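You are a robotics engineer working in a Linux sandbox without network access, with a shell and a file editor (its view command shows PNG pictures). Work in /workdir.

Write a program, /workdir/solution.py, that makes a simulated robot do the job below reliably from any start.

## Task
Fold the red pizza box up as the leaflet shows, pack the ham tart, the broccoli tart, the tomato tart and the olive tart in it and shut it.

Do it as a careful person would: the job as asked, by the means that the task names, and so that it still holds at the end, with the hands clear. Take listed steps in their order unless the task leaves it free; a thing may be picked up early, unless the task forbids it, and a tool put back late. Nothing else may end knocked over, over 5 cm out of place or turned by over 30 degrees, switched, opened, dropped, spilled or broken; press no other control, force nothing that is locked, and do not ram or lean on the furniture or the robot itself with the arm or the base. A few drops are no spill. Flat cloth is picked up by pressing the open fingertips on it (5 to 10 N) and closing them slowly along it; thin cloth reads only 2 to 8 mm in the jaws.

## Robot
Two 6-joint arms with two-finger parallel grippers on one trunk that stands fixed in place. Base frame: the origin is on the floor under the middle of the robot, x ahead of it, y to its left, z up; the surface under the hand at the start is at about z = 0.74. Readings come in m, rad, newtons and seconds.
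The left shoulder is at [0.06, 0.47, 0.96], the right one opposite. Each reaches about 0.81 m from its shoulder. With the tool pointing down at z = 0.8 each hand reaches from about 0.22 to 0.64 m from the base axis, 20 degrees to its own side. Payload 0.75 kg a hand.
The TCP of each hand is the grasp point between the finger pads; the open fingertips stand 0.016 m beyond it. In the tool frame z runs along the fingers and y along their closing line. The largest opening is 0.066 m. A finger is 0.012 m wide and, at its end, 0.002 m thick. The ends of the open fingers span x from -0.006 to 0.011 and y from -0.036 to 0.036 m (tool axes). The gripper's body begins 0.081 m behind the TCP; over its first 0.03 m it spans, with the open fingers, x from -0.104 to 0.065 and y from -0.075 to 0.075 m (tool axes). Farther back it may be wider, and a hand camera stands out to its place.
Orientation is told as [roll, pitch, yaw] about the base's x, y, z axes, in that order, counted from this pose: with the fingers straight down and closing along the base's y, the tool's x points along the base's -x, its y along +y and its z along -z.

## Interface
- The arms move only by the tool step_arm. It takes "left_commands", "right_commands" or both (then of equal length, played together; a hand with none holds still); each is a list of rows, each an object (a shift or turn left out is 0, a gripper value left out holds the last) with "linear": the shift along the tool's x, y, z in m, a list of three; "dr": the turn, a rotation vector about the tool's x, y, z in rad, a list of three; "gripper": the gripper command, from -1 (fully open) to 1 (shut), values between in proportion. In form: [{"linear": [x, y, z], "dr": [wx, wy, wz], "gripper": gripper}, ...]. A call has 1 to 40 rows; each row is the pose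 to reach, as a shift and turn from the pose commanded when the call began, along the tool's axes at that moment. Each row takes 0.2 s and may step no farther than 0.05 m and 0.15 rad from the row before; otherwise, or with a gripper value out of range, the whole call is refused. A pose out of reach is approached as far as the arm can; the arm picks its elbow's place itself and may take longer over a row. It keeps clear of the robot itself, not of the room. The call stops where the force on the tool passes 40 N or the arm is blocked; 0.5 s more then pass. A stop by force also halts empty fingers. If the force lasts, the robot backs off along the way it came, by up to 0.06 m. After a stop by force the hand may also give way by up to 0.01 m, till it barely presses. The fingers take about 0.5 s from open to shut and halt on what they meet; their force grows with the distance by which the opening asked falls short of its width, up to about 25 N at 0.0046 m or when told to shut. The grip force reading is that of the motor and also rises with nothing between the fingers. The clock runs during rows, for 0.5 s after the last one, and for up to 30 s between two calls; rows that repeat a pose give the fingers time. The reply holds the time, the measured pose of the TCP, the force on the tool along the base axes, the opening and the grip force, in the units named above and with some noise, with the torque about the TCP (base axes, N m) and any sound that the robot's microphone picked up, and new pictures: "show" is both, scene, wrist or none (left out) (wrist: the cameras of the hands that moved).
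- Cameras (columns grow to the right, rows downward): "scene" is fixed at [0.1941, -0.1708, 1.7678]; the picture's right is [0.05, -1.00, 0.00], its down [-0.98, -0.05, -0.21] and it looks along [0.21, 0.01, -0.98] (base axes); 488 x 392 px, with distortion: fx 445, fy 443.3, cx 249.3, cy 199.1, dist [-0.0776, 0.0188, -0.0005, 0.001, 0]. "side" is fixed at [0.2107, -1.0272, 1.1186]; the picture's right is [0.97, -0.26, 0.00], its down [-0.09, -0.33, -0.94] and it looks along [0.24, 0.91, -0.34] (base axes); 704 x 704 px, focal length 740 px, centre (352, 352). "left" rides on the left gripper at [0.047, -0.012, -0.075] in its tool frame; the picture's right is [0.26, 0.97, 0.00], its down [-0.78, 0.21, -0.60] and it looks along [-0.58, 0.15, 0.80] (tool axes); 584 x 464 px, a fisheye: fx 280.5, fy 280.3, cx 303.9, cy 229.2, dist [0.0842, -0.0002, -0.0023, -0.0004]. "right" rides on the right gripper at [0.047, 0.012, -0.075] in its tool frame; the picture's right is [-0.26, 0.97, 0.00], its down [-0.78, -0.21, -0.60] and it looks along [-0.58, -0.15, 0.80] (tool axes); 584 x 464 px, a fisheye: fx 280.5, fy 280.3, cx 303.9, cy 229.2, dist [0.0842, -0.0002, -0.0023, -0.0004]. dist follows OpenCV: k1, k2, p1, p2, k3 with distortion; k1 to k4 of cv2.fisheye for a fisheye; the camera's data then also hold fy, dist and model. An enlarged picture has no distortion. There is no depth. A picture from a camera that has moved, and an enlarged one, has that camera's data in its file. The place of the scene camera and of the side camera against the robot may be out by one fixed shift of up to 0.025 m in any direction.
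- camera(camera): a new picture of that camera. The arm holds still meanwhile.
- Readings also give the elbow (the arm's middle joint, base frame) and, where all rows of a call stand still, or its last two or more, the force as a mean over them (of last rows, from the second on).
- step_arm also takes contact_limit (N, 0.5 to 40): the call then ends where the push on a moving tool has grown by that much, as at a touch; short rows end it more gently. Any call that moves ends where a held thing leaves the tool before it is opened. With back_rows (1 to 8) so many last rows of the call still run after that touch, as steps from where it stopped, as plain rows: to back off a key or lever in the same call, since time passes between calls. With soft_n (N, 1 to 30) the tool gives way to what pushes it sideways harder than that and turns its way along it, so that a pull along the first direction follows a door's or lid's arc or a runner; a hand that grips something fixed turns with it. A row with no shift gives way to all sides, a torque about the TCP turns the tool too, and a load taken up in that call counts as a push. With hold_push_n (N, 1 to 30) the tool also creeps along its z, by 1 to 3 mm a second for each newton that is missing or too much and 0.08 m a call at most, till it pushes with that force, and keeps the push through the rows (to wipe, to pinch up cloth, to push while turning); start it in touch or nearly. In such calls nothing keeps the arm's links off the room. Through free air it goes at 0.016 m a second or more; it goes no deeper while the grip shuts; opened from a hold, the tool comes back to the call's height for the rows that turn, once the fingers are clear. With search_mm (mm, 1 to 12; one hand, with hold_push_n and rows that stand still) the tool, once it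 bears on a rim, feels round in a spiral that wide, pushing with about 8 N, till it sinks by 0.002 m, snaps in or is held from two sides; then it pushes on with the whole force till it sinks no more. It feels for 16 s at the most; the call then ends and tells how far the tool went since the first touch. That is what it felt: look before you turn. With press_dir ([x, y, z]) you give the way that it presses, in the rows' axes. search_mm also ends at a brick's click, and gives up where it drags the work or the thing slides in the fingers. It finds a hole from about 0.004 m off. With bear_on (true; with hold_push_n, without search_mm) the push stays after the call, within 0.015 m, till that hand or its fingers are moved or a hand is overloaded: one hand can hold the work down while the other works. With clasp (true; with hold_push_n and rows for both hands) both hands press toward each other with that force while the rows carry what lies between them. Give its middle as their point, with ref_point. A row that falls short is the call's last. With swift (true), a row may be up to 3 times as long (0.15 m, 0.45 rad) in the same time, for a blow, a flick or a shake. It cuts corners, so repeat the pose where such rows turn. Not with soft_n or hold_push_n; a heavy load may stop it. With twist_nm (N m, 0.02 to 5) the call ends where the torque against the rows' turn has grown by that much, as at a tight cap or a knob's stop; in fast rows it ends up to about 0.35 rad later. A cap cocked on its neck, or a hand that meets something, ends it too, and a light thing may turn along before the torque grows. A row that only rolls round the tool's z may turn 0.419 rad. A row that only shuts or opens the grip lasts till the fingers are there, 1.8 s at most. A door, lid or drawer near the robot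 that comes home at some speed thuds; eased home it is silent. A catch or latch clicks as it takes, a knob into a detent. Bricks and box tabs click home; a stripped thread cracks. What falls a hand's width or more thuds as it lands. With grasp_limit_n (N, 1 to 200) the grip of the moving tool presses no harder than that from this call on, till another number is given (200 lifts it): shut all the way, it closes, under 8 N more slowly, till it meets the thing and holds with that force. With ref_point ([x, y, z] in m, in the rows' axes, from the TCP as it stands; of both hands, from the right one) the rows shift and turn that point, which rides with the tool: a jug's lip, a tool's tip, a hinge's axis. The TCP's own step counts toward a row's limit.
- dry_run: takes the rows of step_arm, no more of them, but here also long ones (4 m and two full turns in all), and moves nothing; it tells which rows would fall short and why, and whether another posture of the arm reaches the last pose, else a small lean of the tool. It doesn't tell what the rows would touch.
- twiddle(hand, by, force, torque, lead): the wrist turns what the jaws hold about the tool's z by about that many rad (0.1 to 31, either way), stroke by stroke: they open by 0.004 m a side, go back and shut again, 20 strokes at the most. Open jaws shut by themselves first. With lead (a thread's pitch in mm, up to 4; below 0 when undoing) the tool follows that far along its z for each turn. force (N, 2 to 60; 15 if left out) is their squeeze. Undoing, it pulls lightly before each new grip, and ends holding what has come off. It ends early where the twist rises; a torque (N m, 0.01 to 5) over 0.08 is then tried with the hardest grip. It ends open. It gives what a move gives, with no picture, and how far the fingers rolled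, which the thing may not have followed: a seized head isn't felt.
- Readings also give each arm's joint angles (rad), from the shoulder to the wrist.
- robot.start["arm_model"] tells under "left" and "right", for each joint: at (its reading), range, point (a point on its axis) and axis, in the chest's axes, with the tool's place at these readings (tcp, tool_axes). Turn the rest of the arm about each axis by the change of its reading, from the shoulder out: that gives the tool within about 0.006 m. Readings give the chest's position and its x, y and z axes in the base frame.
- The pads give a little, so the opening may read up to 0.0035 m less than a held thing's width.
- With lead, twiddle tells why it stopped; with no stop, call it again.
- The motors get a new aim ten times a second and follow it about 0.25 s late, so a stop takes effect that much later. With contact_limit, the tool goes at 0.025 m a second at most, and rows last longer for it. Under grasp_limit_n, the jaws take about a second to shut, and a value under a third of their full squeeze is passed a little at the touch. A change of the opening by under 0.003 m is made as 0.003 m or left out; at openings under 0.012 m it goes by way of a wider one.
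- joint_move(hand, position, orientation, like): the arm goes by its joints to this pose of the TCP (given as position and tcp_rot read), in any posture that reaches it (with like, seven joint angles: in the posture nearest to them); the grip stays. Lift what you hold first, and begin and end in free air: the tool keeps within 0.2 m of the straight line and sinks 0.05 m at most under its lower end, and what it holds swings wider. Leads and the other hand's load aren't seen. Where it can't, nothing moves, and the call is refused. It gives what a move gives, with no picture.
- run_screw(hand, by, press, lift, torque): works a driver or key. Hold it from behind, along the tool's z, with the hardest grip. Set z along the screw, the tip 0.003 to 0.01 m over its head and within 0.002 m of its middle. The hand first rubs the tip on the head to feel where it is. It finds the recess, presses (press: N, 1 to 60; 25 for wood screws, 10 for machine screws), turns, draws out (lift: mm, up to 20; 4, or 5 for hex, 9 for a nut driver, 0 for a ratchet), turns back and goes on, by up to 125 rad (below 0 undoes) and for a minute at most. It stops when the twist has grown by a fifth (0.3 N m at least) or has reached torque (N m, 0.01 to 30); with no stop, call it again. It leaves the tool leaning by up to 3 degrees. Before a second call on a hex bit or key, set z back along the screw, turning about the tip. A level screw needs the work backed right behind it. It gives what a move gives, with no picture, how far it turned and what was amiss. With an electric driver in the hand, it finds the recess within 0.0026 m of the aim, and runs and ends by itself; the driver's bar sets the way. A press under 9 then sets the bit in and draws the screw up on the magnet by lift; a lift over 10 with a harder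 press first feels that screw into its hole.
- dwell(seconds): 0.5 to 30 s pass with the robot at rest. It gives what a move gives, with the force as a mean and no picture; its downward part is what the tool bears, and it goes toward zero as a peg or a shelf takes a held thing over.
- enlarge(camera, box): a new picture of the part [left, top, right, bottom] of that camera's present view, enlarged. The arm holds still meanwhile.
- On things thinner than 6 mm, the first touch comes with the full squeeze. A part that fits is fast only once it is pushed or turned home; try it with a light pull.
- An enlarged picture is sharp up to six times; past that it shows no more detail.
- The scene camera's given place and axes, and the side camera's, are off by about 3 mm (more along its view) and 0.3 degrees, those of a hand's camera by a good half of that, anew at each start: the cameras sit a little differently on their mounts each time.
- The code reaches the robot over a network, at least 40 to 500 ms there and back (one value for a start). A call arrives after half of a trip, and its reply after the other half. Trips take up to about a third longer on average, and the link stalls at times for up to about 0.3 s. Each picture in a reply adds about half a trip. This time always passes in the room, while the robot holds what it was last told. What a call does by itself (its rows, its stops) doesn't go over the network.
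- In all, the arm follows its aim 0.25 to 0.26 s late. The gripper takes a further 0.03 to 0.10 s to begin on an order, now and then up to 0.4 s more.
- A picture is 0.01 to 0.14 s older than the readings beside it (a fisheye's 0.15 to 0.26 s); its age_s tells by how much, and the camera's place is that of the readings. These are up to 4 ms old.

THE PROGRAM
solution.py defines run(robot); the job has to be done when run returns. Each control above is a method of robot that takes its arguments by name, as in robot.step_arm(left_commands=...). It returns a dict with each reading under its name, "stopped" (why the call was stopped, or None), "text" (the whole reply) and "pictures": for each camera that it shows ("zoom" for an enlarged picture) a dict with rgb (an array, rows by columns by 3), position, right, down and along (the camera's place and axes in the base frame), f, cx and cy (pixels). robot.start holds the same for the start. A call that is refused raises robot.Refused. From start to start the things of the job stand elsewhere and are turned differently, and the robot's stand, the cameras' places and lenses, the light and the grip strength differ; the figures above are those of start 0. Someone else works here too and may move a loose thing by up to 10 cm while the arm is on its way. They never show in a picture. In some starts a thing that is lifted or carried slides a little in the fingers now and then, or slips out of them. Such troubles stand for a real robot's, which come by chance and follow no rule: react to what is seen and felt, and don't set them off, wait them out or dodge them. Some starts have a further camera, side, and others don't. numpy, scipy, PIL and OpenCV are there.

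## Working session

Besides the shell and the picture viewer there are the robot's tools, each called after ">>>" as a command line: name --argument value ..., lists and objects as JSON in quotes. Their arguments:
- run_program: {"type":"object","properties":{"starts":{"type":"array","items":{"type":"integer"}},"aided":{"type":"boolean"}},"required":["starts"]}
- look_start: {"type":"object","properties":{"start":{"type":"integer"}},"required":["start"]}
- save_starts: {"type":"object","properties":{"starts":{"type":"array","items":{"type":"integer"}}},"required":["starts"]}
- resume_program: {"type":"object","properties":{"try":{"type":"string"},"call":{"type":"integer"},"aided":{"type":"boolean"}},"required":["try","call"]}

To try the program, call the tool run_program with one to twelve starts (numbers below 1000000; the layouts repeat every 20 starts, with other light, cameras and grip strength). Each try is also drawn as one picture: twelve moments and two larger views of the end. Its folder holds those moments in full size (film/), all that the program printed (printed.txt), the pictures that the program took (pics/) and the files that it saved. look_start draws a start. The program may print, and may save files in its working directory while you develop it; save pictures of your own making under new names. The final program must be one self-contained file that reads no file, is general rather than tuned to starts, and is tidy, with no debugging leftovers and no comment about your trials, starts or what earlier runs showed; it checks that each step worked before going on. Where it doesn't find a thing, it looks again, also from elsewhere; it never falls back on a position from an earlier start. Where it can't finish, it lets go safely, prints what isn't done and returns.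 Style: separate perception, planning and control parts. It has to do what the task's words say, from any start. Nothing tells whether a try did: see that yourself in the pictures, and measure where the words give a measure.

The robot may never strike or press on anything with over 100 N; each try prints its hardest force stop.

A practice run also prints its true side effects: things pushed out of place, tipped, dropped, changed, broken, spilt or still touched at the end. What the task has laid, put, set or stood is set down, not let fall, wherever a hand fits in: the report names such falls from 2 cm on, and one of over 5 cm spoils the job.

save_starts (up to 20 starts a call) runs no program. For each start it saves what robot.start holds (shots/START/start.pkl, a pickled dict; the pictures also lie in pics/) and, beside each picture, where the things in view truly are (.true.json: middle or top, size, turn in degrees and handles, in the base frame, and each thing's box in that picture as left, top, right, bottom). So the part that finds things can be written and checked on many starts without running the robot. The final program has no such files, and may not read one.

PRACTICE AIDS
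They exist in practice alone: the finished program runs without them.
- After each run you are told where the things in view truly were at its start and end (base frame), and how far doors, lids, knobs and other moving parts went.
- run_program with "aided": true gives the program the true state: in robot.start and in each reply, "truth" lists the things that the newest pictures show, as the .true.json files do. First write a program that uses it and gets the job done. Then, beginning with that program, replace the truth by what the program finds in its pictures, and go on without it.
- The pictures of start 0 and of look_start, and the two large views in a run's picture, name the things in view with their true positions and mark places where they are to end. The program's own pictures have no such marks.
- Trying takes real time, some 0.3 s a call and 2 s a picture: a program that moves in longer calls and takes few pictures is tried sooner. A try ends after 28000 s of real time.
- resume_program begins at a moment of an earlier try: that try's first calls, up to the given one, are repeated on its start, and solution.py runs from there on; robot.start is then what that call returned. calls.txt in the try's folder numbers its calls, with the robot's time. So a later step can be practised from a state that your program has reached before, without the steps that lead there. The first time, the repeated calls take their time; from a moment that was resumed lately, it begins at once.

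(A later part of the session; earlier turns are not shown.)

>>> run_program --starts '[1,3,8,29,4,5]' --aided true

```text
start 1: the program ran to its end; ended at 1649 s after 715 calls; force stops 2, the hardest at 48 N; side effects: none; picture: runs/063_start1/film.png
truly, at the start (base frame, m): red pizza box middle [0.369, -0.335, 0.741], turned -160.0 degrees; ham tart middle [0.324, 0.122, 0.759], turned -82.0 degrees; red pizza box inside top [0.37, -0.336, 0.743], turned -160.0 degrees; broccoli tart middle [0.331, -0.017, 0.759], turned -22.0 degrees; tomato tart middle [0.492, 0.113, 0.758], turned -86.0 degrees; olive tart middle [0.435, -0.012, 0.759], turned -110.0 degrees; serving slate middle [0.392, 0.053, 0.744], turned -95.0 degrees; red pizza box front wall middle [0.329, -0.224, 0.741], turned to -0.0 degrees (shut 90.0, open 0.0); red pizza box wall top middle [0.318, -0.196, 0.741], turned to -0.0 degrees (shut 90.0, open 0.0); red pizza box inner wall middle [0.308, -0.168, 0.741], turned to -0.0 degrees (shut 90.0, open 0.0); red pizza box left front ear middle [0.435, -0.185, 0.741], turned to -0.0 degrees (shut 90.0, open 0.0); red pizza box right front ear middle [0.223, -0.263, 0.741], turned to -0.0 degrees (shut 90.0, open 0.0); red pizza box left side middle [0.476, -0.296, 0.741], turned to -0.0 degrees (shut 90.0, open 0.0); red pizza box right side middle [0.263, -0.374, 0.741], turned to -0.0 degrees (shut 90.0, open 0.0); red pizza box back wall middle [0.41, -0.446, 0.741], turned to -0.0 degrees (shut 90.0, open 0.0); small salt pot middle [0.43, 0.36, 0.766], turned 90.0 degrees
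truly, at the end (base frame, m): red pizza box middle [0.435, -0.245, 0.742], turned -176.0 degrees; ham tart middle [0.324, 0.122, 0.759], turned -82.0 degrees; red pizza box inside top [0.435, -0.247, 0.743], turned -176.0 degrees; broccoli tart middle [0.331, -0.017, 0.759], turned -22.0 degrees; tomato tart middle [0.492, 0.113, 0.758], turned -86.0 degrees; olive tart middle [0.435, -0.012, 0.759], turned -110.0 degrees; red pizza box right back ear middle [0.383, -0.341, 0.768], turned to 82.4 degrees (shut 90.0, open 0.0); red pizza box right lid wing middle [0.347, -0.486, 0.742], turned to 1.3 degrees (shut 90.0, open 0.0); red pizza box back wall middle [0.442, -0.363, 0.741], turned to -0.0 degrees (shut 90.0, open 0.0); red pizza box right side middle [0.349, -0.251, 0.768], turned to 89.8 degrees (shut 90.0, open 0.0); red pizza box lid middle [0.449, -0.476, 0.741], turned to 0.0 degrees (shut 90.0, open 0.0); red pizza box left back ear middle [0.498, -0.336, 0.768], turned to 78.0 degrees (shut 90.0, open 0.0); small salt pot middle [0.43, 0.36, 0.766], turned 90.0 degrees; red pizza box left side middle [0.521, -0.24, 0.768], turned to 90.1 degrees (shut 90.0, open 0.0); red pizza box lid flap middle [0.456, -0.584, 0.742], turned to 0.0 degrees (shut 90.0, open 0.0); red pizza box left lid wing middle [0.552, -0.473, 0.742], turned to 0.1 degrees (shut 90.0, open 0.0)
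truly, parts that move: red pizza box front wall turns from 90 (shut) to 0 (open) degrees: -0 at the start, -0.1 to 90.6 on the way, 89.5 at the end; red pizza box wall top turns from 90 (shut) to 0 (open) degrees: -0 at the start, -0 to 93.9 on the way, 91.7 at the end; red pizza box inner wall turns from 90 (shut) to 0 (open) degrees: -0 at the start, -0 to 155.1 on the way, 87.5 at the end; red pizza box left front ear turns from 90 (shut) to 0 (open) degrees: -0 at the start, -66.3 to 132.2 on the way, 89.6 at the end; red pizza box right front ear turns from 90 (shut) to 0 (open) degrees: -0 at the start, -26 to 130.5 on the way, 89.6 at the end; red pizza box left side turns from 90 (shut) to 0 (open) degrees: -0 at the start, -0 to 157.5 on the way, 90.1 at the end; red pizza box right side turns from 90 (shut) to 0 (open) degrees: -0 at the start, -0 to 145.5 on the way, 89.8 at the end; red pizza box back wall turns from 90 (shut) to 0 (open) degrees: -0 at the start, -0.2 to 0.3 on the way, -0 at the end
FAIL fold the wings and the flap the right wing won't stay folded 715

start 3: the program ran to its end; ended at 2534 s after 988 calls; force stops 3, the hardest at 54 N; side effects: none; picture: runs/063_start3/film.png
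truly, at the start (base frame, m): red pizza box middle [0.409, -0.199, 0.741], turned 141.0 degrees; ham tart middle [0.411, 0.237, 0.759], turned 84.0 degrees; red pizza box inside top [0.408, -0.201, 0.743], turned 141.0 degrees; broccoli tart middle [0.388, 0.155, 0.759], turned -6.0 degrees; tomato tart middle [0.499, 0.227, 0.759], turned -136.0 degrees; olive tart middle [0.457, 0.129, 0.759], turned -88.0 degrees; red pizza box right side middle [0.321, -0.129, 0.741], turned to 0.0 degrees (shut 90.0, open 0.0); red pizza box right front ear middle [0.395, -0.037, 0.741], turned to -0.0 degrees (shut 90.0, open 0.0); red pizza box right back ear middle [0.247, -0.22, 0.741], turned to 0.0 degrees (shut 90.0, open 0.0); red pizza box front wall middle [0.483, -0.107, 0.741], turned to -0.0 degrees (shut 90.0, open 0.0); red pizza box back wall middle [0.335, -0.292, 0.741], turned to -0.0 degrees (shut 90.0, open 0.0); red pizza box wall top middle [0.502, -0.084, 0.741], turned to -0.0 degrees (shut 90.0, open 0.0); red pizza box inner wall middle [0.52, -0.061, 0.741], turned to -0.0 degrees (shut 90.0, open 0.0); serving slate middle [0.45, 0.188, 0.744], turned -96.0 degrees; red pizza box left side middle [0.497, -0.27, 0.741], turned to -0.0 degrees (shut 90.0, open 0.0); red pizza box right lid wing middle [0.182, -0.318, 0.741], turned to 0.0 degrees (shut 90.0, open 0.0)
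truly, at the end (base frame, m): red pizza box middle [0.391, -0.202, 0.741], turned -179.0 degrees; ham tart middle [0.396, -0.26, 0.754], turned -52.0 degrees; red pizza box inside top [0.391, -0.204, 0.743], turned -179.0 degrees; broccoli tart middle [0.439, -0.208, 0.754], turned -34.0 degrees; tomato tart middle [0.349, -0.212, 0.754], turned 150.0 degrees; olive tart middle [0.395, -0.169, 0.754], turned -131.0 degrees; red pizza box wall top middle [0.389, -0.114, 0.795], turned to 76.2 degrees (shut 90.0, open 0.0); red pizza box right front ear middle [0.331, -0.115, 0.769], turned to 89.6 degrees (shut 90.0, open 0.0); red pizza box front wall middle [0.389, -0.11, 0.768], turned to 89.6 degrees (shut 90.0, open 0.0); red pizza box inner wall middle [0.389, -0.117, 0.77], turned to 102.8 degrees (shut 90.0, open 0.0); red pizza box right lid wing middle [0.312, -0.388, 0.837], turned to 89.5 degrees (shut 90.0, open 0.0); red pizza box lid flap middle [0.396, -0.451, 0.91], turned to 49.5 degrees (shut 90.0, open 0.0); red pizza box left front ear middle [0.447, -0.112, 0.769], turned to 89.6 degrees (shut 90.0, open 0.0); red pizza box lid middle [0.395, -0.4, 0.821], turned to 36.3 degrees (shut 90.0, open 0.0); red pizza box right back ear middle [0.334, -0.299, 0.769], turned to 75.6 degrees (shut 90.0, open 0.0); red pizza box left lid wing middle [0.475, -0.385, 0.837], turned to 92.5 degrees (shut 90.0, open 0.0)
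truly, parts that move: red pizza box right side turns from 90 (shut) to 0 (open) degrees: 0 at the start, 0 to 153 on the way, 88.7 at the end; red pizza box right front ear turns from 90 (shut) to 0 (open) degrees: -0 at the start, -52 to 136.9 on the way, 89.6 at the end; red pizza box right back ear turns from 90 (shut) to 0 (open) degrees: 0 at the start, -51.9 to 127.1 on the way, 75.6 at the end; red pizza box front wall turns from 90 (shut) to 0 (open) degrees: -0 at the start, -0.1 to 93.9 on the way, 89.6 at the end; red pizza box back wall turns from 90 (shut) to 0 (open) degrees: -0 at the start, -1.6 to 35.6 on the way, 27 at the end; red pizza box wall top turns from 90 (shut) to 0 (open) degrees: -0 at the start, -2.6 to 82.2 on the way, 76.2 at the end; red pizza box inner wall turns from 90 (shut) to 0 (open) degrees: -0 at the start, -0 to 155.1 on the way, 102.8 at the end; red pizza box left side turns from 90 (shut) to 0 (open) degrees: -0 at the start, -0 to 148.4 on the way, 88.7 at the end
FAIL shut the lid the lid won't stay shut 988

start 8: the program ran to its end; ended at 2175 s after 899 calls; force stops 1, the hardest at 48 N; side effects: none; picture: runs/063_start8/film.png
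truly, at the start (base frame, m): red pizza box middle [0.369, -0.369, 0.741], turned -169.0 degrees; ham tart middle [0.44, 0.04, 0.759], turned -80.0 degrees; red pizza box inside top [0.369, -0.371, 0.743], turned -169.0 degrees; broccoli tart middle [0.357, 0.069, 0.756], turned -11.0 degrees; tomato tart middle [0.525, 0.048, 0.759], turned 177.0 degrees; olive tart middle [0.539, -0.119, 0.756], turned -84.0 degrees; red pizza box front wall middle [0.346, -0.253, 0.741], turned to -0.0 degrees (shut 90.0, open 0.0); red pizza box left side middle [0.48, -0.348, 0.741], turned to 0.0 degrees (shut 90.0, open 0.0); red pizza box wall top middle [0.341, -0.224, 0.741], turned to -0.0 degrees (shut 90.0, open 0.0); red pizza box right side middle [0.258, -0.391, 0.741], turned to 0.0 degrees (shut 90.0, open 0.0); red pizza box left front ear middle [0.457, -0.232, 0.741], turned to -0.0 degrees (shut 90.0, open 0.0); red pizza box inner wall middle [0.335, -0.195, 0.741], turned to -0.0 degrees (shut 90.0, open 0.0); red pizza box right front ear middle [0.236, -0.275, 0.741], turned to -0.0 degrees (shut 90.0, open 0.0); red pizza box back wall middle [0.391, -0.485, 0.741], turned to -0.0 degrees (shut 90.0, open 0.0); red pizza box left back ear middle [0.502, -0.463, 0.741], turned to 0.0 degrees (shut 90.0, open 0.0); red pizza box right back ear middle [0.28, -0.506, 0.741], turned to 0.0 degrees (shut 90.0, open 0.0)
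truly, at the end (base frame, m): red pizza box middle [0.39, -0.231, 0.741], turned 179.0 degrees; ham tart middle [0.389, -0.283, 0.754], turned 159.0 degrees; red pizza box inside top [0.39, -0.232, 0.743], turned 179.0 degrees; broccoli tart middle [0.434, -0.238, 0.754], turned -24.0 degrees; tomato tart middle [0.349, -0.235, 0.754], turned 116.0 degrees; olive tart middle [0.386, -0.19, 0.754], turned -40.0 degrees; red pizza box lid flap middle [0.388, -0.288, 0.964], turned to 29.6 degrees (shut 90.0, open 0.0); red pizza box right lid wing middle [0.306, -0.306, 0.864], turned to 91.2 degrees (shut 90.0, open 0.0); red pizza box lid middle [0.387, -0.329, 0.866], turned to 54.6 degrees (shut 90.0, open 0.0); red pizza box wall top middle [0.392, -0.142, 0.795], turned to 77.6 degrees (shut 90.0, open 0.0); red pizza box right front ear middle [0.334, -0.141, 0.768], turned to 89.6 degrees (shut 90.0, open 0.0); red pizza box front wall middle [0.392, -0.139, 0.768], turned to 89.6 degrees (shut 90.0, open 0.0); red pizza box inner wall middle [0.392, -0.146, 0.77], turned to 101.5 degrees (shut 90.0, open 0.0); red pizza box left lid wing middle [0.469, -0.31, 0.864], turned to 93.8 degrees (shut 90.0, open 0.0); red pizza box left front ear middle [0.449, -0.143, 0.768], turned to 89.6 degrees (shut 90.0, open 0.0); serving slate middle [0.46, -0.015, 0.744], turned -90.0 degrees
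truly, parts that move: red pizza box front wall turns from 90 (shut) to 0 (open) degrees: -0 at the start, -0.1 to 93.2 on the way, 89.6 at the end; red pizza box left side turns from 90 (shut) to 0 (open) degrees: 0 at the start, 0 to 148.2 on the way, 89.1 at the end; red pizza box wall top turns from 90 (shut) to 0 (open) degrees: -0 at the start, -0 to 80.2 on the way, 77.6 at the end; red pizza box right side turns from 90 (shut) to 0 (open) degrees: 0 at the start, 0 to 148 on the way, 89.3 at the end; red pizza box left front ear turns from 90 (shut) to 0 (open) degrees: -0 at the start, -27.8 to 134.5 on the way, 89.6 at the end; red pizza box inner wall turns from 90 (shut) to 0 (open) degrees: -0 at the start, -0 to 155 on the way, 101.5 at the end; red pizza box right front ear turns from 90 (shut) to 0 (open) degrees: -0 at the start, -33.3 to 133.3 on the way, 89.6 at the end; red pizza box back wall turns from 90 (shut) to 0 (open) degrees: -0 at the start, -0.3 to 90.6 on the way, 52.5 at the end
FAIL shut the lid the lid won't stay shut 899

start 29: the program ran to its end; ended at 1797 s after 745 calls; force stops 1, the hardest at 45 N; side effects: none; picture: runs/063_start29/film.png
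truly, at the start (base frame, m): red pizza box middle [0.339, -0.308, 0.741], turned 175.0 degrees; ham tart middle [0.313, 0.109, 0.757], turned 82.0 degrees; red pizza box inside top [0.339, -0.31, 0.743], turned 175.0 degrees; broccoli tart middle [0.365, 0.007, 0.759], turned 158.0 degrees; tomato tart middle [0.402, 0.107, 0.759], turned 16.0 degrees; olive tart middle [0.51, -0.047, 0.756], turned 122.0 degrees; red pizza box back wall middle [0.329, -0.426, 0.741], turned to -0.0 degrees (shut 90.0, open 0.0); red pizza box left side middle [0.452, -0.317, 0.741], turned to 0.0 degrees (shut 90.0, open 0.0); red pizza box right side middle [0.226, -0.299, 0.741], turned to 0.0 degrees (shut 90.0, open 0.0); red pizza box front wall middle [0.348, -0.19, 0.741], turned to -0.0 degrees (shut 90.0, open 0.0); red pizza box left back ear middle [0.442, -0.434, 0.741], turned to 0.0 degrees (shut 90.0, open 0.0); red pizza box right back ear middle [0.217, -0.416, 0.741], turned to 0.0 degrees (shut 90.0, open 0.0); red pizza box wall top middle [0.351, -0.16, 0.741], turned to -0.0 degrees (shut 90.0, open 0.0); red pizza box left front ear middle [0.461, -0.2, 0.741], turned to -0.0 degrees (shut 90.0, open 0.0); red pizza box right front ear middle [0.236, -0.182, 0.741], turned to -0.0 degrees (shut 90.0, open 0.0); red pizza box inner wall middle [0.353, -0.131, 0.741], turned to -0.0 degrees (shut 90.0, open 0.0)
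truly, at the end (base frame, m): red pizza box middle [0.386, -0.205, 0.741], turned 179.0 degrees; ham tart middle [0.385, -0.256, 0.754], turned 100.0 degrees; red pizza box inside top [0.386, -0.207, 0.743], turned 179.0 degrees; broccoli tart middle [0.429, -0.209, 0.754], turned 159.0 degrees; tomato tart middle [0.336, -0.208, 0.754], turned -14.0 degrees; olive tart middle [0.383, -0.172, 0.754], turned -164.0 degrees; red pizza box lid middle [0.386, -0.21, 0.791], turned to 92.3 degrees (shut 90.0, open 0.0); red pizza box right back ear middle [0.327, -0.293, 0.768], turned to 89.6 degrees (shut 90.0, open 0.0); red pizza box back wall middle [0.385, -0.297, 0.768], turned to 89.9 degrees (shut 90.0, open 0.0); red pizza box right lid wing middle [0.303, -0.207, 0.77], turned to 88.1 degrees (shut 90.0, open 0.0); red pizza box right side middle [0.299, -0.204, 0.768], turned to 89.5 degrees (shut 90.0, open 0.0); red pizza box left back ear middle [0.442, -0.294, 0.768], turned to 89.6 degrees (shut 90.0, open 0.0); red pizza box wall top middle [0.386, -0.116, 0.795], turned to 78.5 degrees (shut 90.0, open 0.0); small salt pot middle [0.43, 0.36, 0.766], turned 90.0 degrees; red pizza box left lid wing middle [0.468, -0.208, 0.77], turned to 89.9 degrees (shut 90.0, open 0.0); red pizza box left side middle [0.472, -0.206, 0.768], turned to 89.5 degrees (shut 90.0, open 0.0)
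truly, parts that move: red pizza box back wall turns from 90 (shut) to 0 (open) degrees: -0 at the start, -1.6 to 90.5 on the way, 89.9 at the end; red pizza box left side turns from 90 (shut) to 0 (open) degrees: 0 at the start, 0 to 144 on the way, 89.5 at the end; red pizza box right side turns from 90 (shut) to 0 (open) degrees: 0 at the start, 0 to 145.6 on the way, 89.5 at the end; red pizza box front wall turns from 90 (shut) to 0 (open) degrees: -0 at the start, -6.5 to 93.9 on the way, 89.6 at the end; red pizza box left back ear turns from 90 (shut) to 0 (open) degrees: 0 at the start, -17.7 to 135.9 on the way, 89.6 at the end; red pizza box right back ear turns from 90 (shut) to 0 (open) degrees: 0 at the start, -26.2 to 134 on the way, 89.6 at the end; red pizza box wall top turns from 90 (shut) to 0 (open) degrees: -0 at the start, -4.8 to 81.3 on the way, 78.5 at the end; red pizza box left front ear turns from 90 (shut) to 0 (open) degrees: -0 at the start, -17.5 to 135 on the way, 89.6 at the end

start 4: the program ran to its end; ended at 2072 s after 929 calls; force stops 3, the hardest at 56 N; side effects: none; picture: runs/063_start4/film.png
truly, at the start (base frame, m): red pizza box middle [0.332, -0.212, 0.741], turned 154.0 degrees; ham tart middle [0.381, 0.224, 0.759], turned 7.0 degrees; red pizza box inside top [0.331, -0.214, 0.743], turned 154.0 degrees; broccoli tart middle [0.323, 0.121, 0.757], turned -37.0 degrees; tomato tart middle [0.471, 0.185, 0.759], turned -134.0 degrees; olive tart middle [0.442, 0.063, 0.759], turned -133.0 degrees; red pizza box front wall middle [0.383, -0.105, 0.741], turned to -0.0 degrees (shut 90.0, open 0.0); red pizza box wall top middle [0.396, -0.078, 0.741], turned to -0.0 degrees (shut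 90.0, open 0.0); red pizza box right front ear middle [0.281, -0.057, 0.741], turned to -0.0 degrees (shut 90.0, open 0.0); serving slate middle [0.425, 0.144, 0.744], turned -94.0 degrees; red pizza box inner wall middle [0.409, -0.052, 0.741], turned to -0.0 degrees (shut 90.0, open 0.0); red pizza box right side middle [0.23, -0.163, 0.741], turned to 0.0 degrees (shut 90.0, open 0.0); red pizza box left front ear middle [0.485, -0.155, 0.741], turned to -0.0 degrees (shut 90.0, open 0.0); red pizza box left side middle [0.434, -0.261, 0.741], turned to -0.0 degrees (shut 90.0, open 0.0); red pizza box back wall middle [0.281, -0.319, 0.741], turned to -0.0 degrees (shut 90.0, open 0.0); red pizza box right back ear middle [0.179, -0.269, 0.741], turned to 0.0 degrees (shut 90.0, open 0.0)
truly, at the end (base frame, m): red pizza box middle [0.386, -0.205, 0.741], turned 178.0 degrees; ham tart middle [0.385, -0.256, 0.754], turned -133.0 degrees; red pizza box inside top [0.386, -0.207, 0.743], turned 178.0 degrees; broccoli tart middle [0.43, -0.21, 0.754], turned -66.0 degrees; tomato tart middle [0.343, -0.209, 0.754], turned 149.0 degrees; olive tart middle [0.387, -0.172, 0.754], turned -163.0 degrees; red pizza box lid flap middle [0.384, -0.261, 0.962], turned to 37.8 degrees (shut 90.0, open 0.0); red pizza box right lid wing middle [0.301, -0.281, 0.864], turned to 88.6 degrees (shut 90.0, open 0.0); red pizza box lid middle [0.383, -0.304, 0.866], turned to 54.4 degrees (shut 90.0, open 0.0); red pizza box wall top middle [0.389, -0.117, 0.795], turned to 79.3 degrees (shut 90.0, open 0.0); red pizza box right front ear middle [0.332, -0.115, 0.768], turned to 89.6 degrees (shut 90.0, open 0.0); red pizza box front wall middle [0.39, -0.114, 0.768], turned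 to 89.6 degrees (shut 90.0, open 0.0); red pizza box inner wall middle [0.389, -0.121, 0.77], turned to 99.8 degrees (shut 90.0, open 0.0); red pizza box left lid wing middle [0.466, -0.286, 0.864], turned to 89.3 degrees (shut 90.0, open 0.0); red pizza box left front ear middle [0.447, -0.119, 0.769], turned to 89.6 degrees (shut 90.0, open 0.0); red pizza box right back ear middle [0.326, -0.293, 0.768], turned to 86.7 degrees (shut 90.0, open 0.0)
truly, parts that move: red pizza box front wall turns from 90 (shut) to 0 (open) degrees: -0 at the start, -0.1 to 90.6 on the way, 89.6 at the end; red pizza box wall top turns from 90 (shut) to 0 (open) degrees: -0 at the start, -3.1 to 81.4 on the way, 79.3 at the end; red pizza box right front ear turns from 90 (shut) to 0 (open) degrees: -0 at the start, -30.7 to 140 on the way, 89.6 at the end; red pizza box inner wall turns from 90 (shut) to 0 (open) degrees: -0 at the start, -0 to 155.5 on the way, 99.8 at the end; red pizza box right side turns from 90 (shut) to 0 (open) degrees: 0 at the start, 0 to 147.5 on the way, 89.1 at the end; red pizza box left front ear turns from 90 (shut) to 0 (open) degrees: -0 at the start, -27.8 to 138.8 on the way, 89.6 at the end; red pizza box left side turns from 90 (shut) to 0 (open) degrees: -0 at the start, -0 to 148.1 on the way, 89 at the end; red pizza box back wall turns from 90 (shut) to 0 (open) degrees: -0 at the start, -0.4 to 90.5 on the way, 52.4 at the end
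FAIL shut the lid the lid won't stay shut 929

start 5: the program ran to its end; ended at 1873 s after 844 calls; force stops 2, the hardest at 57 N; side effects: none; picture: runs/063_start5/film.png
truly, at the start (base frame, m): red pizza box middle [0.37, -0.272, 0.741], turned 172.0 degrees; ham tart middle [0.397, 0.124, 0.759], turned 90.0 degrees; red pizza box inside top [0.37, -0.273, 0.743], turned 172.0 degrees; broccoli tart middle [0.397, 0.036, 0.759], turned 160.0 degrees; tomato tart middle [0.537, 0.181, 0.756], turned -107.0 degrees; olive tart middle [0.485, 0.036, 0.759], turned -60.0 degrees; red pizza box left side middle [0.482, -0.288, 0.741], turned to 0.0 degrees (shut 90.0, open 0.0); red pizza box front wall middle [0.388, -0.155, 0.741], turned to -0.0 degrees (shut 90.0, open 0.0); red pizza box left front ear middle [0.499, -0.172, 0.741], turned to -0.0 degrees (shut 90.0, open 0.0); red pizza box wall top middle [0.392, -0.125, 0.741], turned to -0.0 degrees (shut 90.0, open 0.0); serving slate middle [0.441, 0.08, 0.744], turned -90.0 degrees; red pizza box inner wall middle [0.396, -0.096, 0.741], turned to -0.0 degrees (shut 90.0, open 0.0); red pizza box right side middle [0.258, -0.255, 0.741], turned to 0.0 degrees (shut 90.0, open 0.0); red pizza box back wall middle [0.353, -0.389, 0.741], turned to -0.0 degrees (shut 90.0, open 0.0); red pizza box right front ear middle [0.276, -0.139, 0.741], turned to -0.0 degrees (shut 90.0, open 0.0); red pizza box left back ear middle [0.465, -0.405, 0.741], turned to 0.0 degrees (shut 90.0, open 0.0)
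truly, at the end (base frame, m): red pizza box middle [0.389, -0.211, 0.741], turned 178.0 degrees; ham tart middle [0.384, -0.263, 0.754], turned -33.0 degrees; red pizza box inside top [0.389, -0.212, 0.743], turned 178.0 degrees; broccoli tart middle [0.428, -0.22, 0.754], turned 142.0 degrees; tomato tart middle [0.344, -0.216, 0.754], turned 176.0 degrees; olive tart middle [0.39, -0.178, 0.754], turned -102.0 degrees; red pizza box lid flap middle [0.387, -0.265, 0.961], turned to 37.6 degrees (shut 90.0, open 0.0); red pizza box right lid wing middle [0.304, -0.285, 0.863], turned to 89.0 degrees (shut 90.0, open 0.0); red pizza box lid middle [0.386, -0.309, 0.866], turned to 54.8 degrees (shut 90.0, open 0.0); red pizza box wall top middle [0.392, -0.122, 0.795], turned to 79.4 degrees (shut 90.0, open 0.0); red pizza box right front ear middle [0.335, -0.12, 0.768], turned to 89.6 degrees (shut 90.0, open 0.0); red pizza box front wall middle [0.392, -0.119, 0.768], turned to 89.6 degrees (shut 90.0, open 0.0); red pizza box inner wall middle [0.392, -0.126, 0.77], turned to 99.7 degrees (shut 90.0, open 0.0); red pizza box left lid wing middle [0.468, -0.29, 0.863], turned to 91.5 degrees (shut 90.0, open 0.0); red pizza box left front ear middle [0.45, -0.124, 0.769], turned to 89.6 degrees (shut 90.0, open 0.0); serving slate middle [0.441, 0.08, 0.744], turned -90.0 degrees
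truly, parts that move: red pizza box left side turns from 90 (shut) to 0 (open) degrees: 0 at the start, 0 to 148.2 on the way, 89 at the end; red pizza box front wall turns from 90 (shut) to 0 (open) degrees: -0 at the start, -0.1 to 92.7 on the way, 89.6 at the end; red pizza box left front ear turns from 90 (shut) to 0 (open) degrees: -0 at the start, -27.9 to 136.4 on the way, 89.6 at the end; red pizza box wall top turns from 90 (shut) to 0 (open) degrees: -0 at the start, -2.7 to 81.4 on the way, 79.4 at the end; red pizza box inner wall turns from 90 (shut) to 0 (open) degrees: -0 at the start, -0 to 155 on the way, 99.7 at the end; red pizza box right side turns from 90 (shut) to 0 (open) degrees: 0 at the start, 0 to 146.7 on the way, 89.2 at the end; red pizza box back wall turns from 90 (shut) to 0 (open) degrees: -0 at the start, -1.3 to 90.5 on the way, 52.5 at the end; red pizza box right front ear turns from 90 (shut) to 0 (open) degrees: -0 at the start, -27.9 to 135.3 on the way, 89.6 at the end
FAIL shut the lid the lid won't stay shut 844
```

```bash
cd /workdir; sed -i 's/cut -c1-125/cut -c1-${W:-125}/' lg; ./lg 063 5 '## 10' | head -22; echo; ./lg 063 29 '## 10' | head -40;  echo; ./lg 063 3 '## 5' '## 6'; ./lg 063 3 '## 10' | head -6;  echo; ./lg 063 1 '## 4' | head -12
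```

```text
## 10 pack the olive tart call 770 t 1732
s773 n304 0.73 [385. -213.] z0.3 h-1.1 [-3. 3.] bw:34? lid:8!5
fork 40 T?+6+50 [388. -216.] R [0.1 -1.7 -2.5] L [0.2 0.5 -4.]
fork 55 T?+8+50 [388. -216.] R [-0.1 -1.5 -1.4] L [0.2 0.5 -4.]
fork 68 T?+10+50 [388. -216.] R [0.6 -1.2 1.1] L [0.2 0.5 -4.]
fork 80 T80+11+50 [388. -216.] R [-0.9 -0.1 -0.1] L [0.2 0.5 -4.]
58 T90+60+50 [388. -216.] R [-1.2 -1.5 -4.4] L [0.2 0.5 -4.]
69 T90+68+50 [388. -216.] R [0.9 1.7 0.8] L [-1.3 -1.4 -5.8]
s795 n126 0.67 [386. -212.] z0.7 h-1.3 [-2. 4.] bw:93 lid:65 flap:53
90 T89+70+79 [388. -216.] R [1. 0.5 0.6] L [-1. -0.3 -0.3]
70 104 T87+80+71 [388. -215.] R [0.5 -1. 0.2] L [1.5 1.9 -0.4]
73 106 T87+84+65 [389. -216.] R [0.9 -1.6 -0.5] L [2.4 2.8 -2.5]
76 104 T87+85+59 [389. -217.] R [-0.1 -1.9 -2.4] L [3.6 1.2 1.3]
78 101 T87+87+52 [389. -217.] R [-0.8 -2.3 -2.7] L [3.5 0.2 2.7]
83 T89+86+46 [388. -216.] R [-2.1 -1.6 -2.5] L [-1.1 -1.7 -6.5]
93 T90+87+28 [388. -216.] R [-1.9 0.3 3.7] L [-1. -1.5 -6.6]
s812 n272 0.78 [387. -214.] z-0.4 h-1.8 [-1. 2.] bw:57? lid:40!55 flap:56!37
fork 40 T?+55+37 [388. -216.] R [-0.1 0.2 0.9] L [-0.9 0.9 -3.3]
fork 55 T?+55+37 [388. -216.] R [-0.6 2. 1.7] L [-0.9 0.9 -3.3]
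fork 68 T?+56+37 [388. -216.] R [-0. -0.4 1.5] L [-0.9 0.9 -3.3]
fork 80 T59+62+38 [389. -215.] R [2.9 -3.9 13.] L [-0.4 1.3 -3.6]
 !! 826 ['stopped in row 3 (right hand): 57 N 

## 10 pack the olive tart call 702 t 1701
s705 n317 0.77 [385. -215.] z0.9 h-0.6 [-2. -2.] wt:90!78 bw:32? lid:15
fork 40 T?+14+47 [387. -213.] R [1.1 1.1 -0.] L [-3.2 0.4 -1.5]
fork 55 T?+18+47 [387. -213.] R [1.2 -0.4 -1.6] L [-3.2 0.4 -1.5]
fork 68 T?+21+47 [387. -213.] R [-0.7 1.6 0.4] L [-3.2 0.4 -1.5]
fork 80 T77+24+47 [387. -213.] R [-0.2 3. -0.2] L [-3.2 0.4 -1.5]
58 T90+60+47 [387. -213.] R [-0.5 -0.3 -3.4] L [-3.1 0.4 -1.5]
69 T90+65+47 [386. -207.] R [-0.4 0.9 0.7] L [-4.9 0. -8.1]
s727 n137 0.82 [385. -209.] z0.4 h-0.6 [-1. -2.] wt:90!78 bw:93 lid:62 flap:46
90 T85+72+76 [387. -207.] R [-0. 0.5 0.8] L [2. -1.2 0.7]
70 104 T90+68+112 [385. -204.] R [-1.1 2.2 2.2] L [1.3 -0.5 -1.7]
73 106 T90+70+117 [385. -204.] R [-0.7 2.5 2.5] L [1.1 -1.7 1.]
76 104 T90+74+116 [385. -204.] R [-0.9 2.9 1.6] L [-0.2 -1.9 -1.3]
78 101 T90+76+115 [385. -204.] R [-0.9 3. 1.1] L [-1.1 -2.4 -1.5]
83 T90+82+95 [385. -205.] R [-0.5 1. 0.5] L [-1.1 -1.5 -7.2]
93 T90+92+88 [385. -205.] R [-1.4 -1.4 -0.5] L [-1.1 -1.5 -7.1]
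s744 n158 0.87 [386. -210.] z-1.2 h0.5 [0. -5.] wt:90!78 bw:85? lid:96!92 flap:87
## 11 shut the lid call 745 t 1796

## 5 fold the wings and the flap call 762 t 2002
s764 n133 0.69 [384. -224.] z0.2 h0.5 [-1. -2.] flap:56
lifted 2.8 1.9 [-1.1 -0.8 -4.2] [4.4 -1.3 2.9] T?+66+29
s785 n294 0.80 [387. -223.] z0.8 h0.7 [-2. -3.] wt:90!75 iw:90!104 bw:14? lid:36 flap:46
## 6 raise the back wall call 785 t 2076
## 10 pack the olive tart call 949 t 2442
s952 n285 0.75 [387. -214.] z0.3 h-0.4 [-1. -3.] wt:90!76 iw:90!104 bw:13? lid:34
fork 40 T?+60+50 [388. -211.] R [0.4 -1.1 -0.7] L [-2.2 0.8 -3.1]
fork 55 T?+76+50 [388. -211.] R [0.8 -0.5 0.2] L [-2.2 0.8 -3.1]
fork 68 T?+81+50 [388. -211.] R [0.6 -0.3 3.5] L [-2.2 0.8 -3.1]
 !! 965 ['stopped in row 3 (right hand): 40 N 

## 4 lock the inner wall call 536 t 1312
BLOCKED something is in the way of the right hand
s542 n160 0.72 [399. -244.] z-1.0 h-3.3 [-5. 4.] 
== right wing
s544 n143 0.93 [398. -242.] z1.9 h-3.2 [-6. 6.] 
 stance 0 -1 8.0 0.4
lift w 60.6 52.0 40.0 T0 [404. -248.]
s556 n141 0.92 [399. -242.] z1.7 h-3.1 [-5. 6.] rw:2
 stance 0 -1 8.0 0.4
lift w 60.3 53.2 41.2 T0 [406. -249.]
s568 n139 0.94 [400. -242.] z1.7 h-2.2 [-6. 7.] rw:2
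 stance 0 -1 8.0 0.4
```

```bash
cd /workdir && for r in 062_start3 062_start13 062_start16 063_start3 063_start8 063_start29 063_start4 063_start5; do echo $r $(grep -o 'lbe:[0-9!?]*' runs/$r/log.txt | tail -2) $(grep -o 'rbe:[0-9!?]*' runs/$r/log.txt | tail -2) $(grep '^ear 1[3-4]' runs/$r/log.txt | awk '{printf "%.0f>%s ",$2,$NF}') $(grep lifted runs/$r/log.txt | awk '{print $NF}'); done; for s in 1 3 8 29 4 5; do echo "-- $s"; ./lg 063 $s '== .* side' '## 5' | awk '/^== .*ear/{next} /^==/{printf " |%s%s:",substr($2,1,1),substr($3,1,1)} /^lift/{printf " %s",substr($6,2)} /^over/{printf " O%s",substr($13,2)} /BLOCK/{printf " B"} /!! .*stopped/{printf " S"} /^drag/{printf " D"} /^roll/{r++} /^clamp/{printf " C"}'; echo; done; grep -h "saw#" runs/063_*/log.txt | grep -o ' [a-z]*:[-0-9]*![-0-9]*' | grep -v 'wt:90\|iw:90' | tr -d '\n'; grep -h "^cal" runs/063_*/log.txt | sed 's/\[[^]]*\]//g' | tr -d '\n'; grep -h "saw#" runs/063_*/log.txt | awk '{print $3}' | sort -n | head -12 | tr '\n' ' '
```

```text
062_start3 lbe:43 lbe:81 rbe:39 rbe:78 142>T138+86 136>T134+90 138>T136+87 135>T131+87 T?+45+33
062_start13 lbe:43 lbe:79 rbe:44 rbe:81 137>T135+88 142>T140+87 138>T133+87 138>T135+86 T?+32+32
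062_start16 lbe:42 lbe:82 rbe:38 rbe:80 138>T137+88 142>T140+88 138>T137+86 138>T134+89 T?+29+34
063_start3 lbe:45 lbe:84 rbe:37 rbe:75 142>T138+86 139>T137+90 142>T140+85 132>T127+91 T?+66+29
063_start8 lbe:47 lbe:84 rbe:44 rbe:80 138>T134+85 138>T133+86 142>T140+85 138>T134+87 T?+20+33
063_start29 lbe:49 lbe:81 rbe:44 rbe:80 142>T135+83 142>T139+84 142>T136+84 138>T134+85 T?+23+31
063_start4 lbe:45 lbe:83 rbe:44 rbe:80 142>T139+85 142>T140+86 142>T138+86 138>T136+86 T?+22+36
063_start5 lbe:45 lbe:84 rbe:44 rbe:80 138>T136+86 138>T135+87 142>T140+85 138>T136+86 T?+15+35
-- 1
 |rs: 0 40 57 D D 73 D D O116 D D O142 |ls: 5 48 69 O104 O135 O144 |iw: 13+26 13+39 12+50 10+63 S S O10+97 O11+115 O10+155 |fw: 36 55 67 O87 C S B |rw: 0 0 0 0 1 1 B 1 B 1 B B B B 1 B 1 B
-- 3
 |rs: 0 0 0 5 41 D D 59 D D 81 D D O124 D D S O137 O146 |ls: 41 62 80 O125 O143 S |iw: 15+26 14+36 12+46 11+59 14+74 O12+113 O10+155 |fw: 37 53 77 O93 C |rw: 50 64 86 O148 |lw: 19 68 O124 O154 |f: 20 62 91 O97
-- 8
 |rs: 44 58 76 O114 D D O144 |ls: 42 61 80 O118 O144 |iw: 14+26 14+37 12+44 10+53 14+62 O12+99 O11+110 O9+155 |fw: 38 53 77 O93 C |rw: 50 68 S O95 O153 |lw: 50 72 O140 O158 |f: 48 66 87 O93
-- 29
 |ls: 16 58 77 O104 O140 |rs: 44 64 O107 O142 S |iw: 14+29 11+43 8+54 10+65 O10+108 O2+156 |fw: 37 53 66 O94 C |rw: 49 70 O139 |lw: 46 70 O150 |f: 50 71 92 O90
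-- 4
 |ls: 12 55 72 O116 O141 |rs: 0 S 2 43 58 73 O116 O144 S |iw: 15+28 12+39 10+52 10+64 O12+108 O5+155 |fw: 38 52 64 67 O82 O85 S C |rw: 50 57 67 O150 |lw: 46 68 O150 |f: 47 69 O97
-- 5
 |ls: 16 60 80 O117 O143 |rs: 44 62 81 O115 O144 S |iw: 15+28 12+38 12+51 11+63 O12+123 O14+155 |fw: 38 52 62 63 80 O93 S C |rw: 50 70 O120 O150 |lw: 5 51 76 O155 |f: 50 71 O96
 rs:10!14 rfe:-5!0 rfe:-4!0 rbe:3!0 rbe:4!0 rbe:-4!-11 wt:86!92 lfe:-0!-6 lbe:2!-6 rbe:3!0 fw:83!90 flap:28!33 flap:44!47 lid:96!92 lfe:-15!-12 lbe:-2!-12 iw:96!93 iw:89!86 wt:76!80 rw:86!90 flap:24!28 flap:45!50 flap:45!50 flap:44!50 flap:44!50 lbe:-22!-13 fw:83!90 flap:48!53 lid:11!8 lid:25!54 flap:59!38 lid:37!54 flap:53!38 lid:49!54 lid:38!54 flap:52!38 lbe:-8!-12 iw:66!63 fw:85!90 rw:87!90 flap:52!56 lid:11!6 flap:44!50 lid:8!5 lid:40!55 flap:56!37 lid:47!55 flap:43!38 lid:48!55 flap:41!38 lid:51!55 rs:14!17 rbe:3!0 lfe:-15!-12 lbe:0!-12 lbe:0!-12 lbe:0!-12 lbe:0!-12 iw:42!47 flap:27!32 flap:42!49 bw:94!90 lid:62!66 lid:47!55 flap:37!29 lid:45!55 flap:36!30 lid:45!55 flap:36!30 lid:45!55 flap:36!30cal right  0.6   cal left  0.2   cal right  0.3   cal left  0.2   cal right  0.3   cal left  0.5   cal right  0.2   cal left  0.2   cal right  0.3   cal left  0.3   cal right  0.3   cal left  0.2   0.56 0.56 0.57 0.57 0.58 0.58 0.58 0.60 0.60 0.60 0.60 0.60 
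```

```bash
cd /workdir && grep -h "^cal r" runs/063_*/log.txt | tr -s ' '; ./lg 063 3 'drag' '## 1' | head -7; ./lg 063 1 'clamp' '## 4' | cut -c1-110;  ./lg 063 1 '## 4' | grep -v stance | sed -n '12,24p'; sed -n '536,542p' runs/063_start1/calls.txt | cut -c1-200
```

```text
cal right [214, 213, 99, 275, 141, 226] 0.6 [-0.3 0.7 -1.2 2.6 2.4 -0.1] [-0. -0. -2.1] [-1.9 -0.9 -2.5]
cal right [178, 207, 249, 109, 253, 237, 116, 188] 0.3 [ 0.9 0.2 -0.3 -3.2 0.3 -0.5] [-0. 0.1 -0.1] [ 1.1 0. -1.8]
cal right [184, 197, 244, 71, 271, 237, 132, 161] 0.3 [-0.4 -0.3 -0.1 0.1 1.6 -0.8] [ 0. -0. -2.1] [-0.6 -0.9 -0.9]
cal right [144, 167, 244, 71, 150, 228, 136, 178] 0.2 [ 0.2 -0. 0.1 -2.6 0.4 1. ] [-0. -0. 0.4] [ 1.9 0.1 -1.3]
cal right [148, 217, 227, 121, 300, 211, 133, 162] 0.3 [-0.2 -0.5 0.5 2.1 -1. -5.3] [ 0.1 0. -0.4] [-3.1 1.3 2.5]
cal right [149, 238, 226, 119, 285, 197, 133, 180] 0.3 [-0.1 0.2 -0.5 1.7 -0. -1.8] [ 0. 0. -0.2] [ 0.3 -2.2 0.2]
drag [395. -240. 739.8] [425. -220.]
s107 n264 0.80 [422. -223.] z0.1 h-38.9 [-3. -2.] 
drag [395. -240. 740.1] [427. -234.]
s117 n261 0.82 [425. -238.] z-0.1 h-38.5 [-3. -3.] 
 stance 0 1 0.0 0.0
lift w 62.6 60.1 50.5 T59 [429. -237.]
s129 n257 0.81 [428. -239.] z0.5 h-38.7 [-3. -2.] rs:28 rfe:-1 rbe:-0
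clamp [3.5 2.2 11.9] 8.0 25.3 T90+59+120+90 [409. -256.]
s519 n198 0.83 [406. -251.] z-0.5 h-0.1 [-4. 5.] 
 !! 520 ['left hand out of reach, approached as far as the arm can: row 5 (row 5: the arm would meet the other
 !! 524 ['left hand out of reach, approached as far as the arm can: row 1 (row 1: the arm would meet the other
 !! 526 ['heard: click, click']
 !! 527 ['stopped in row 4 (left hand): 40 N 
press 32 48.0 [0. 0. 0.] 1.1 9.0 T90+94+87
 !! 528 ['left hand out of reach, approached as far as the arm can: row 2 (row 2: the arm would meet the other
s536 n107 0.72 [401. -240.] z0.5 h-3.3 [-3. 8.] fw:91 wt:86!92 iw:90
## 4 lock the inner wall call 536 t 1312
lift w 60.5 55.0 41.6 T0 [410. -249.]
s592 n140 0.97 [405. -242.] z1.9 h-0.9 [-5. 7.] rw:2
lift w 60.3 52.2 40.2 T1 [414. -248.]
s604 n133 0.94 [408. -241.] z1.5 h1.0 [-6. 7.] rw:2
lift w 60.5 52.8 39.8 T1 [417. -247.]
s616 n139 0.93 [411. -241.] z1.6 h2.1 [-6. 6.] rw:3
BLOCKED something is in the way of the right hand
s623 n138 0.82 [412. -240.] z1.3 h2.0 [-5. 7.] rw:3
lift w 60.1 54.0 42.6 T1 [420. -246.]
s635 n127 0.94 [414. -240.] z1.3 h3.5 [-6. 6.] rw:3
BLOCKED something is in the way of the right hand
s642 n145 0.87 [415. -240.] z1.3 h3.3 [-5. 6.] rw:4
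lift w 60.1 54.2 40.8 T1 [425. -245.]
536 1312.5 s camera
537 1321.8 s step_arm
538 1323.5 s step_arm
539 1325.0 s step_arm
540 1327.3 s step_arm
541 1333.0 s step_arm
542 1333.2 s camera
```

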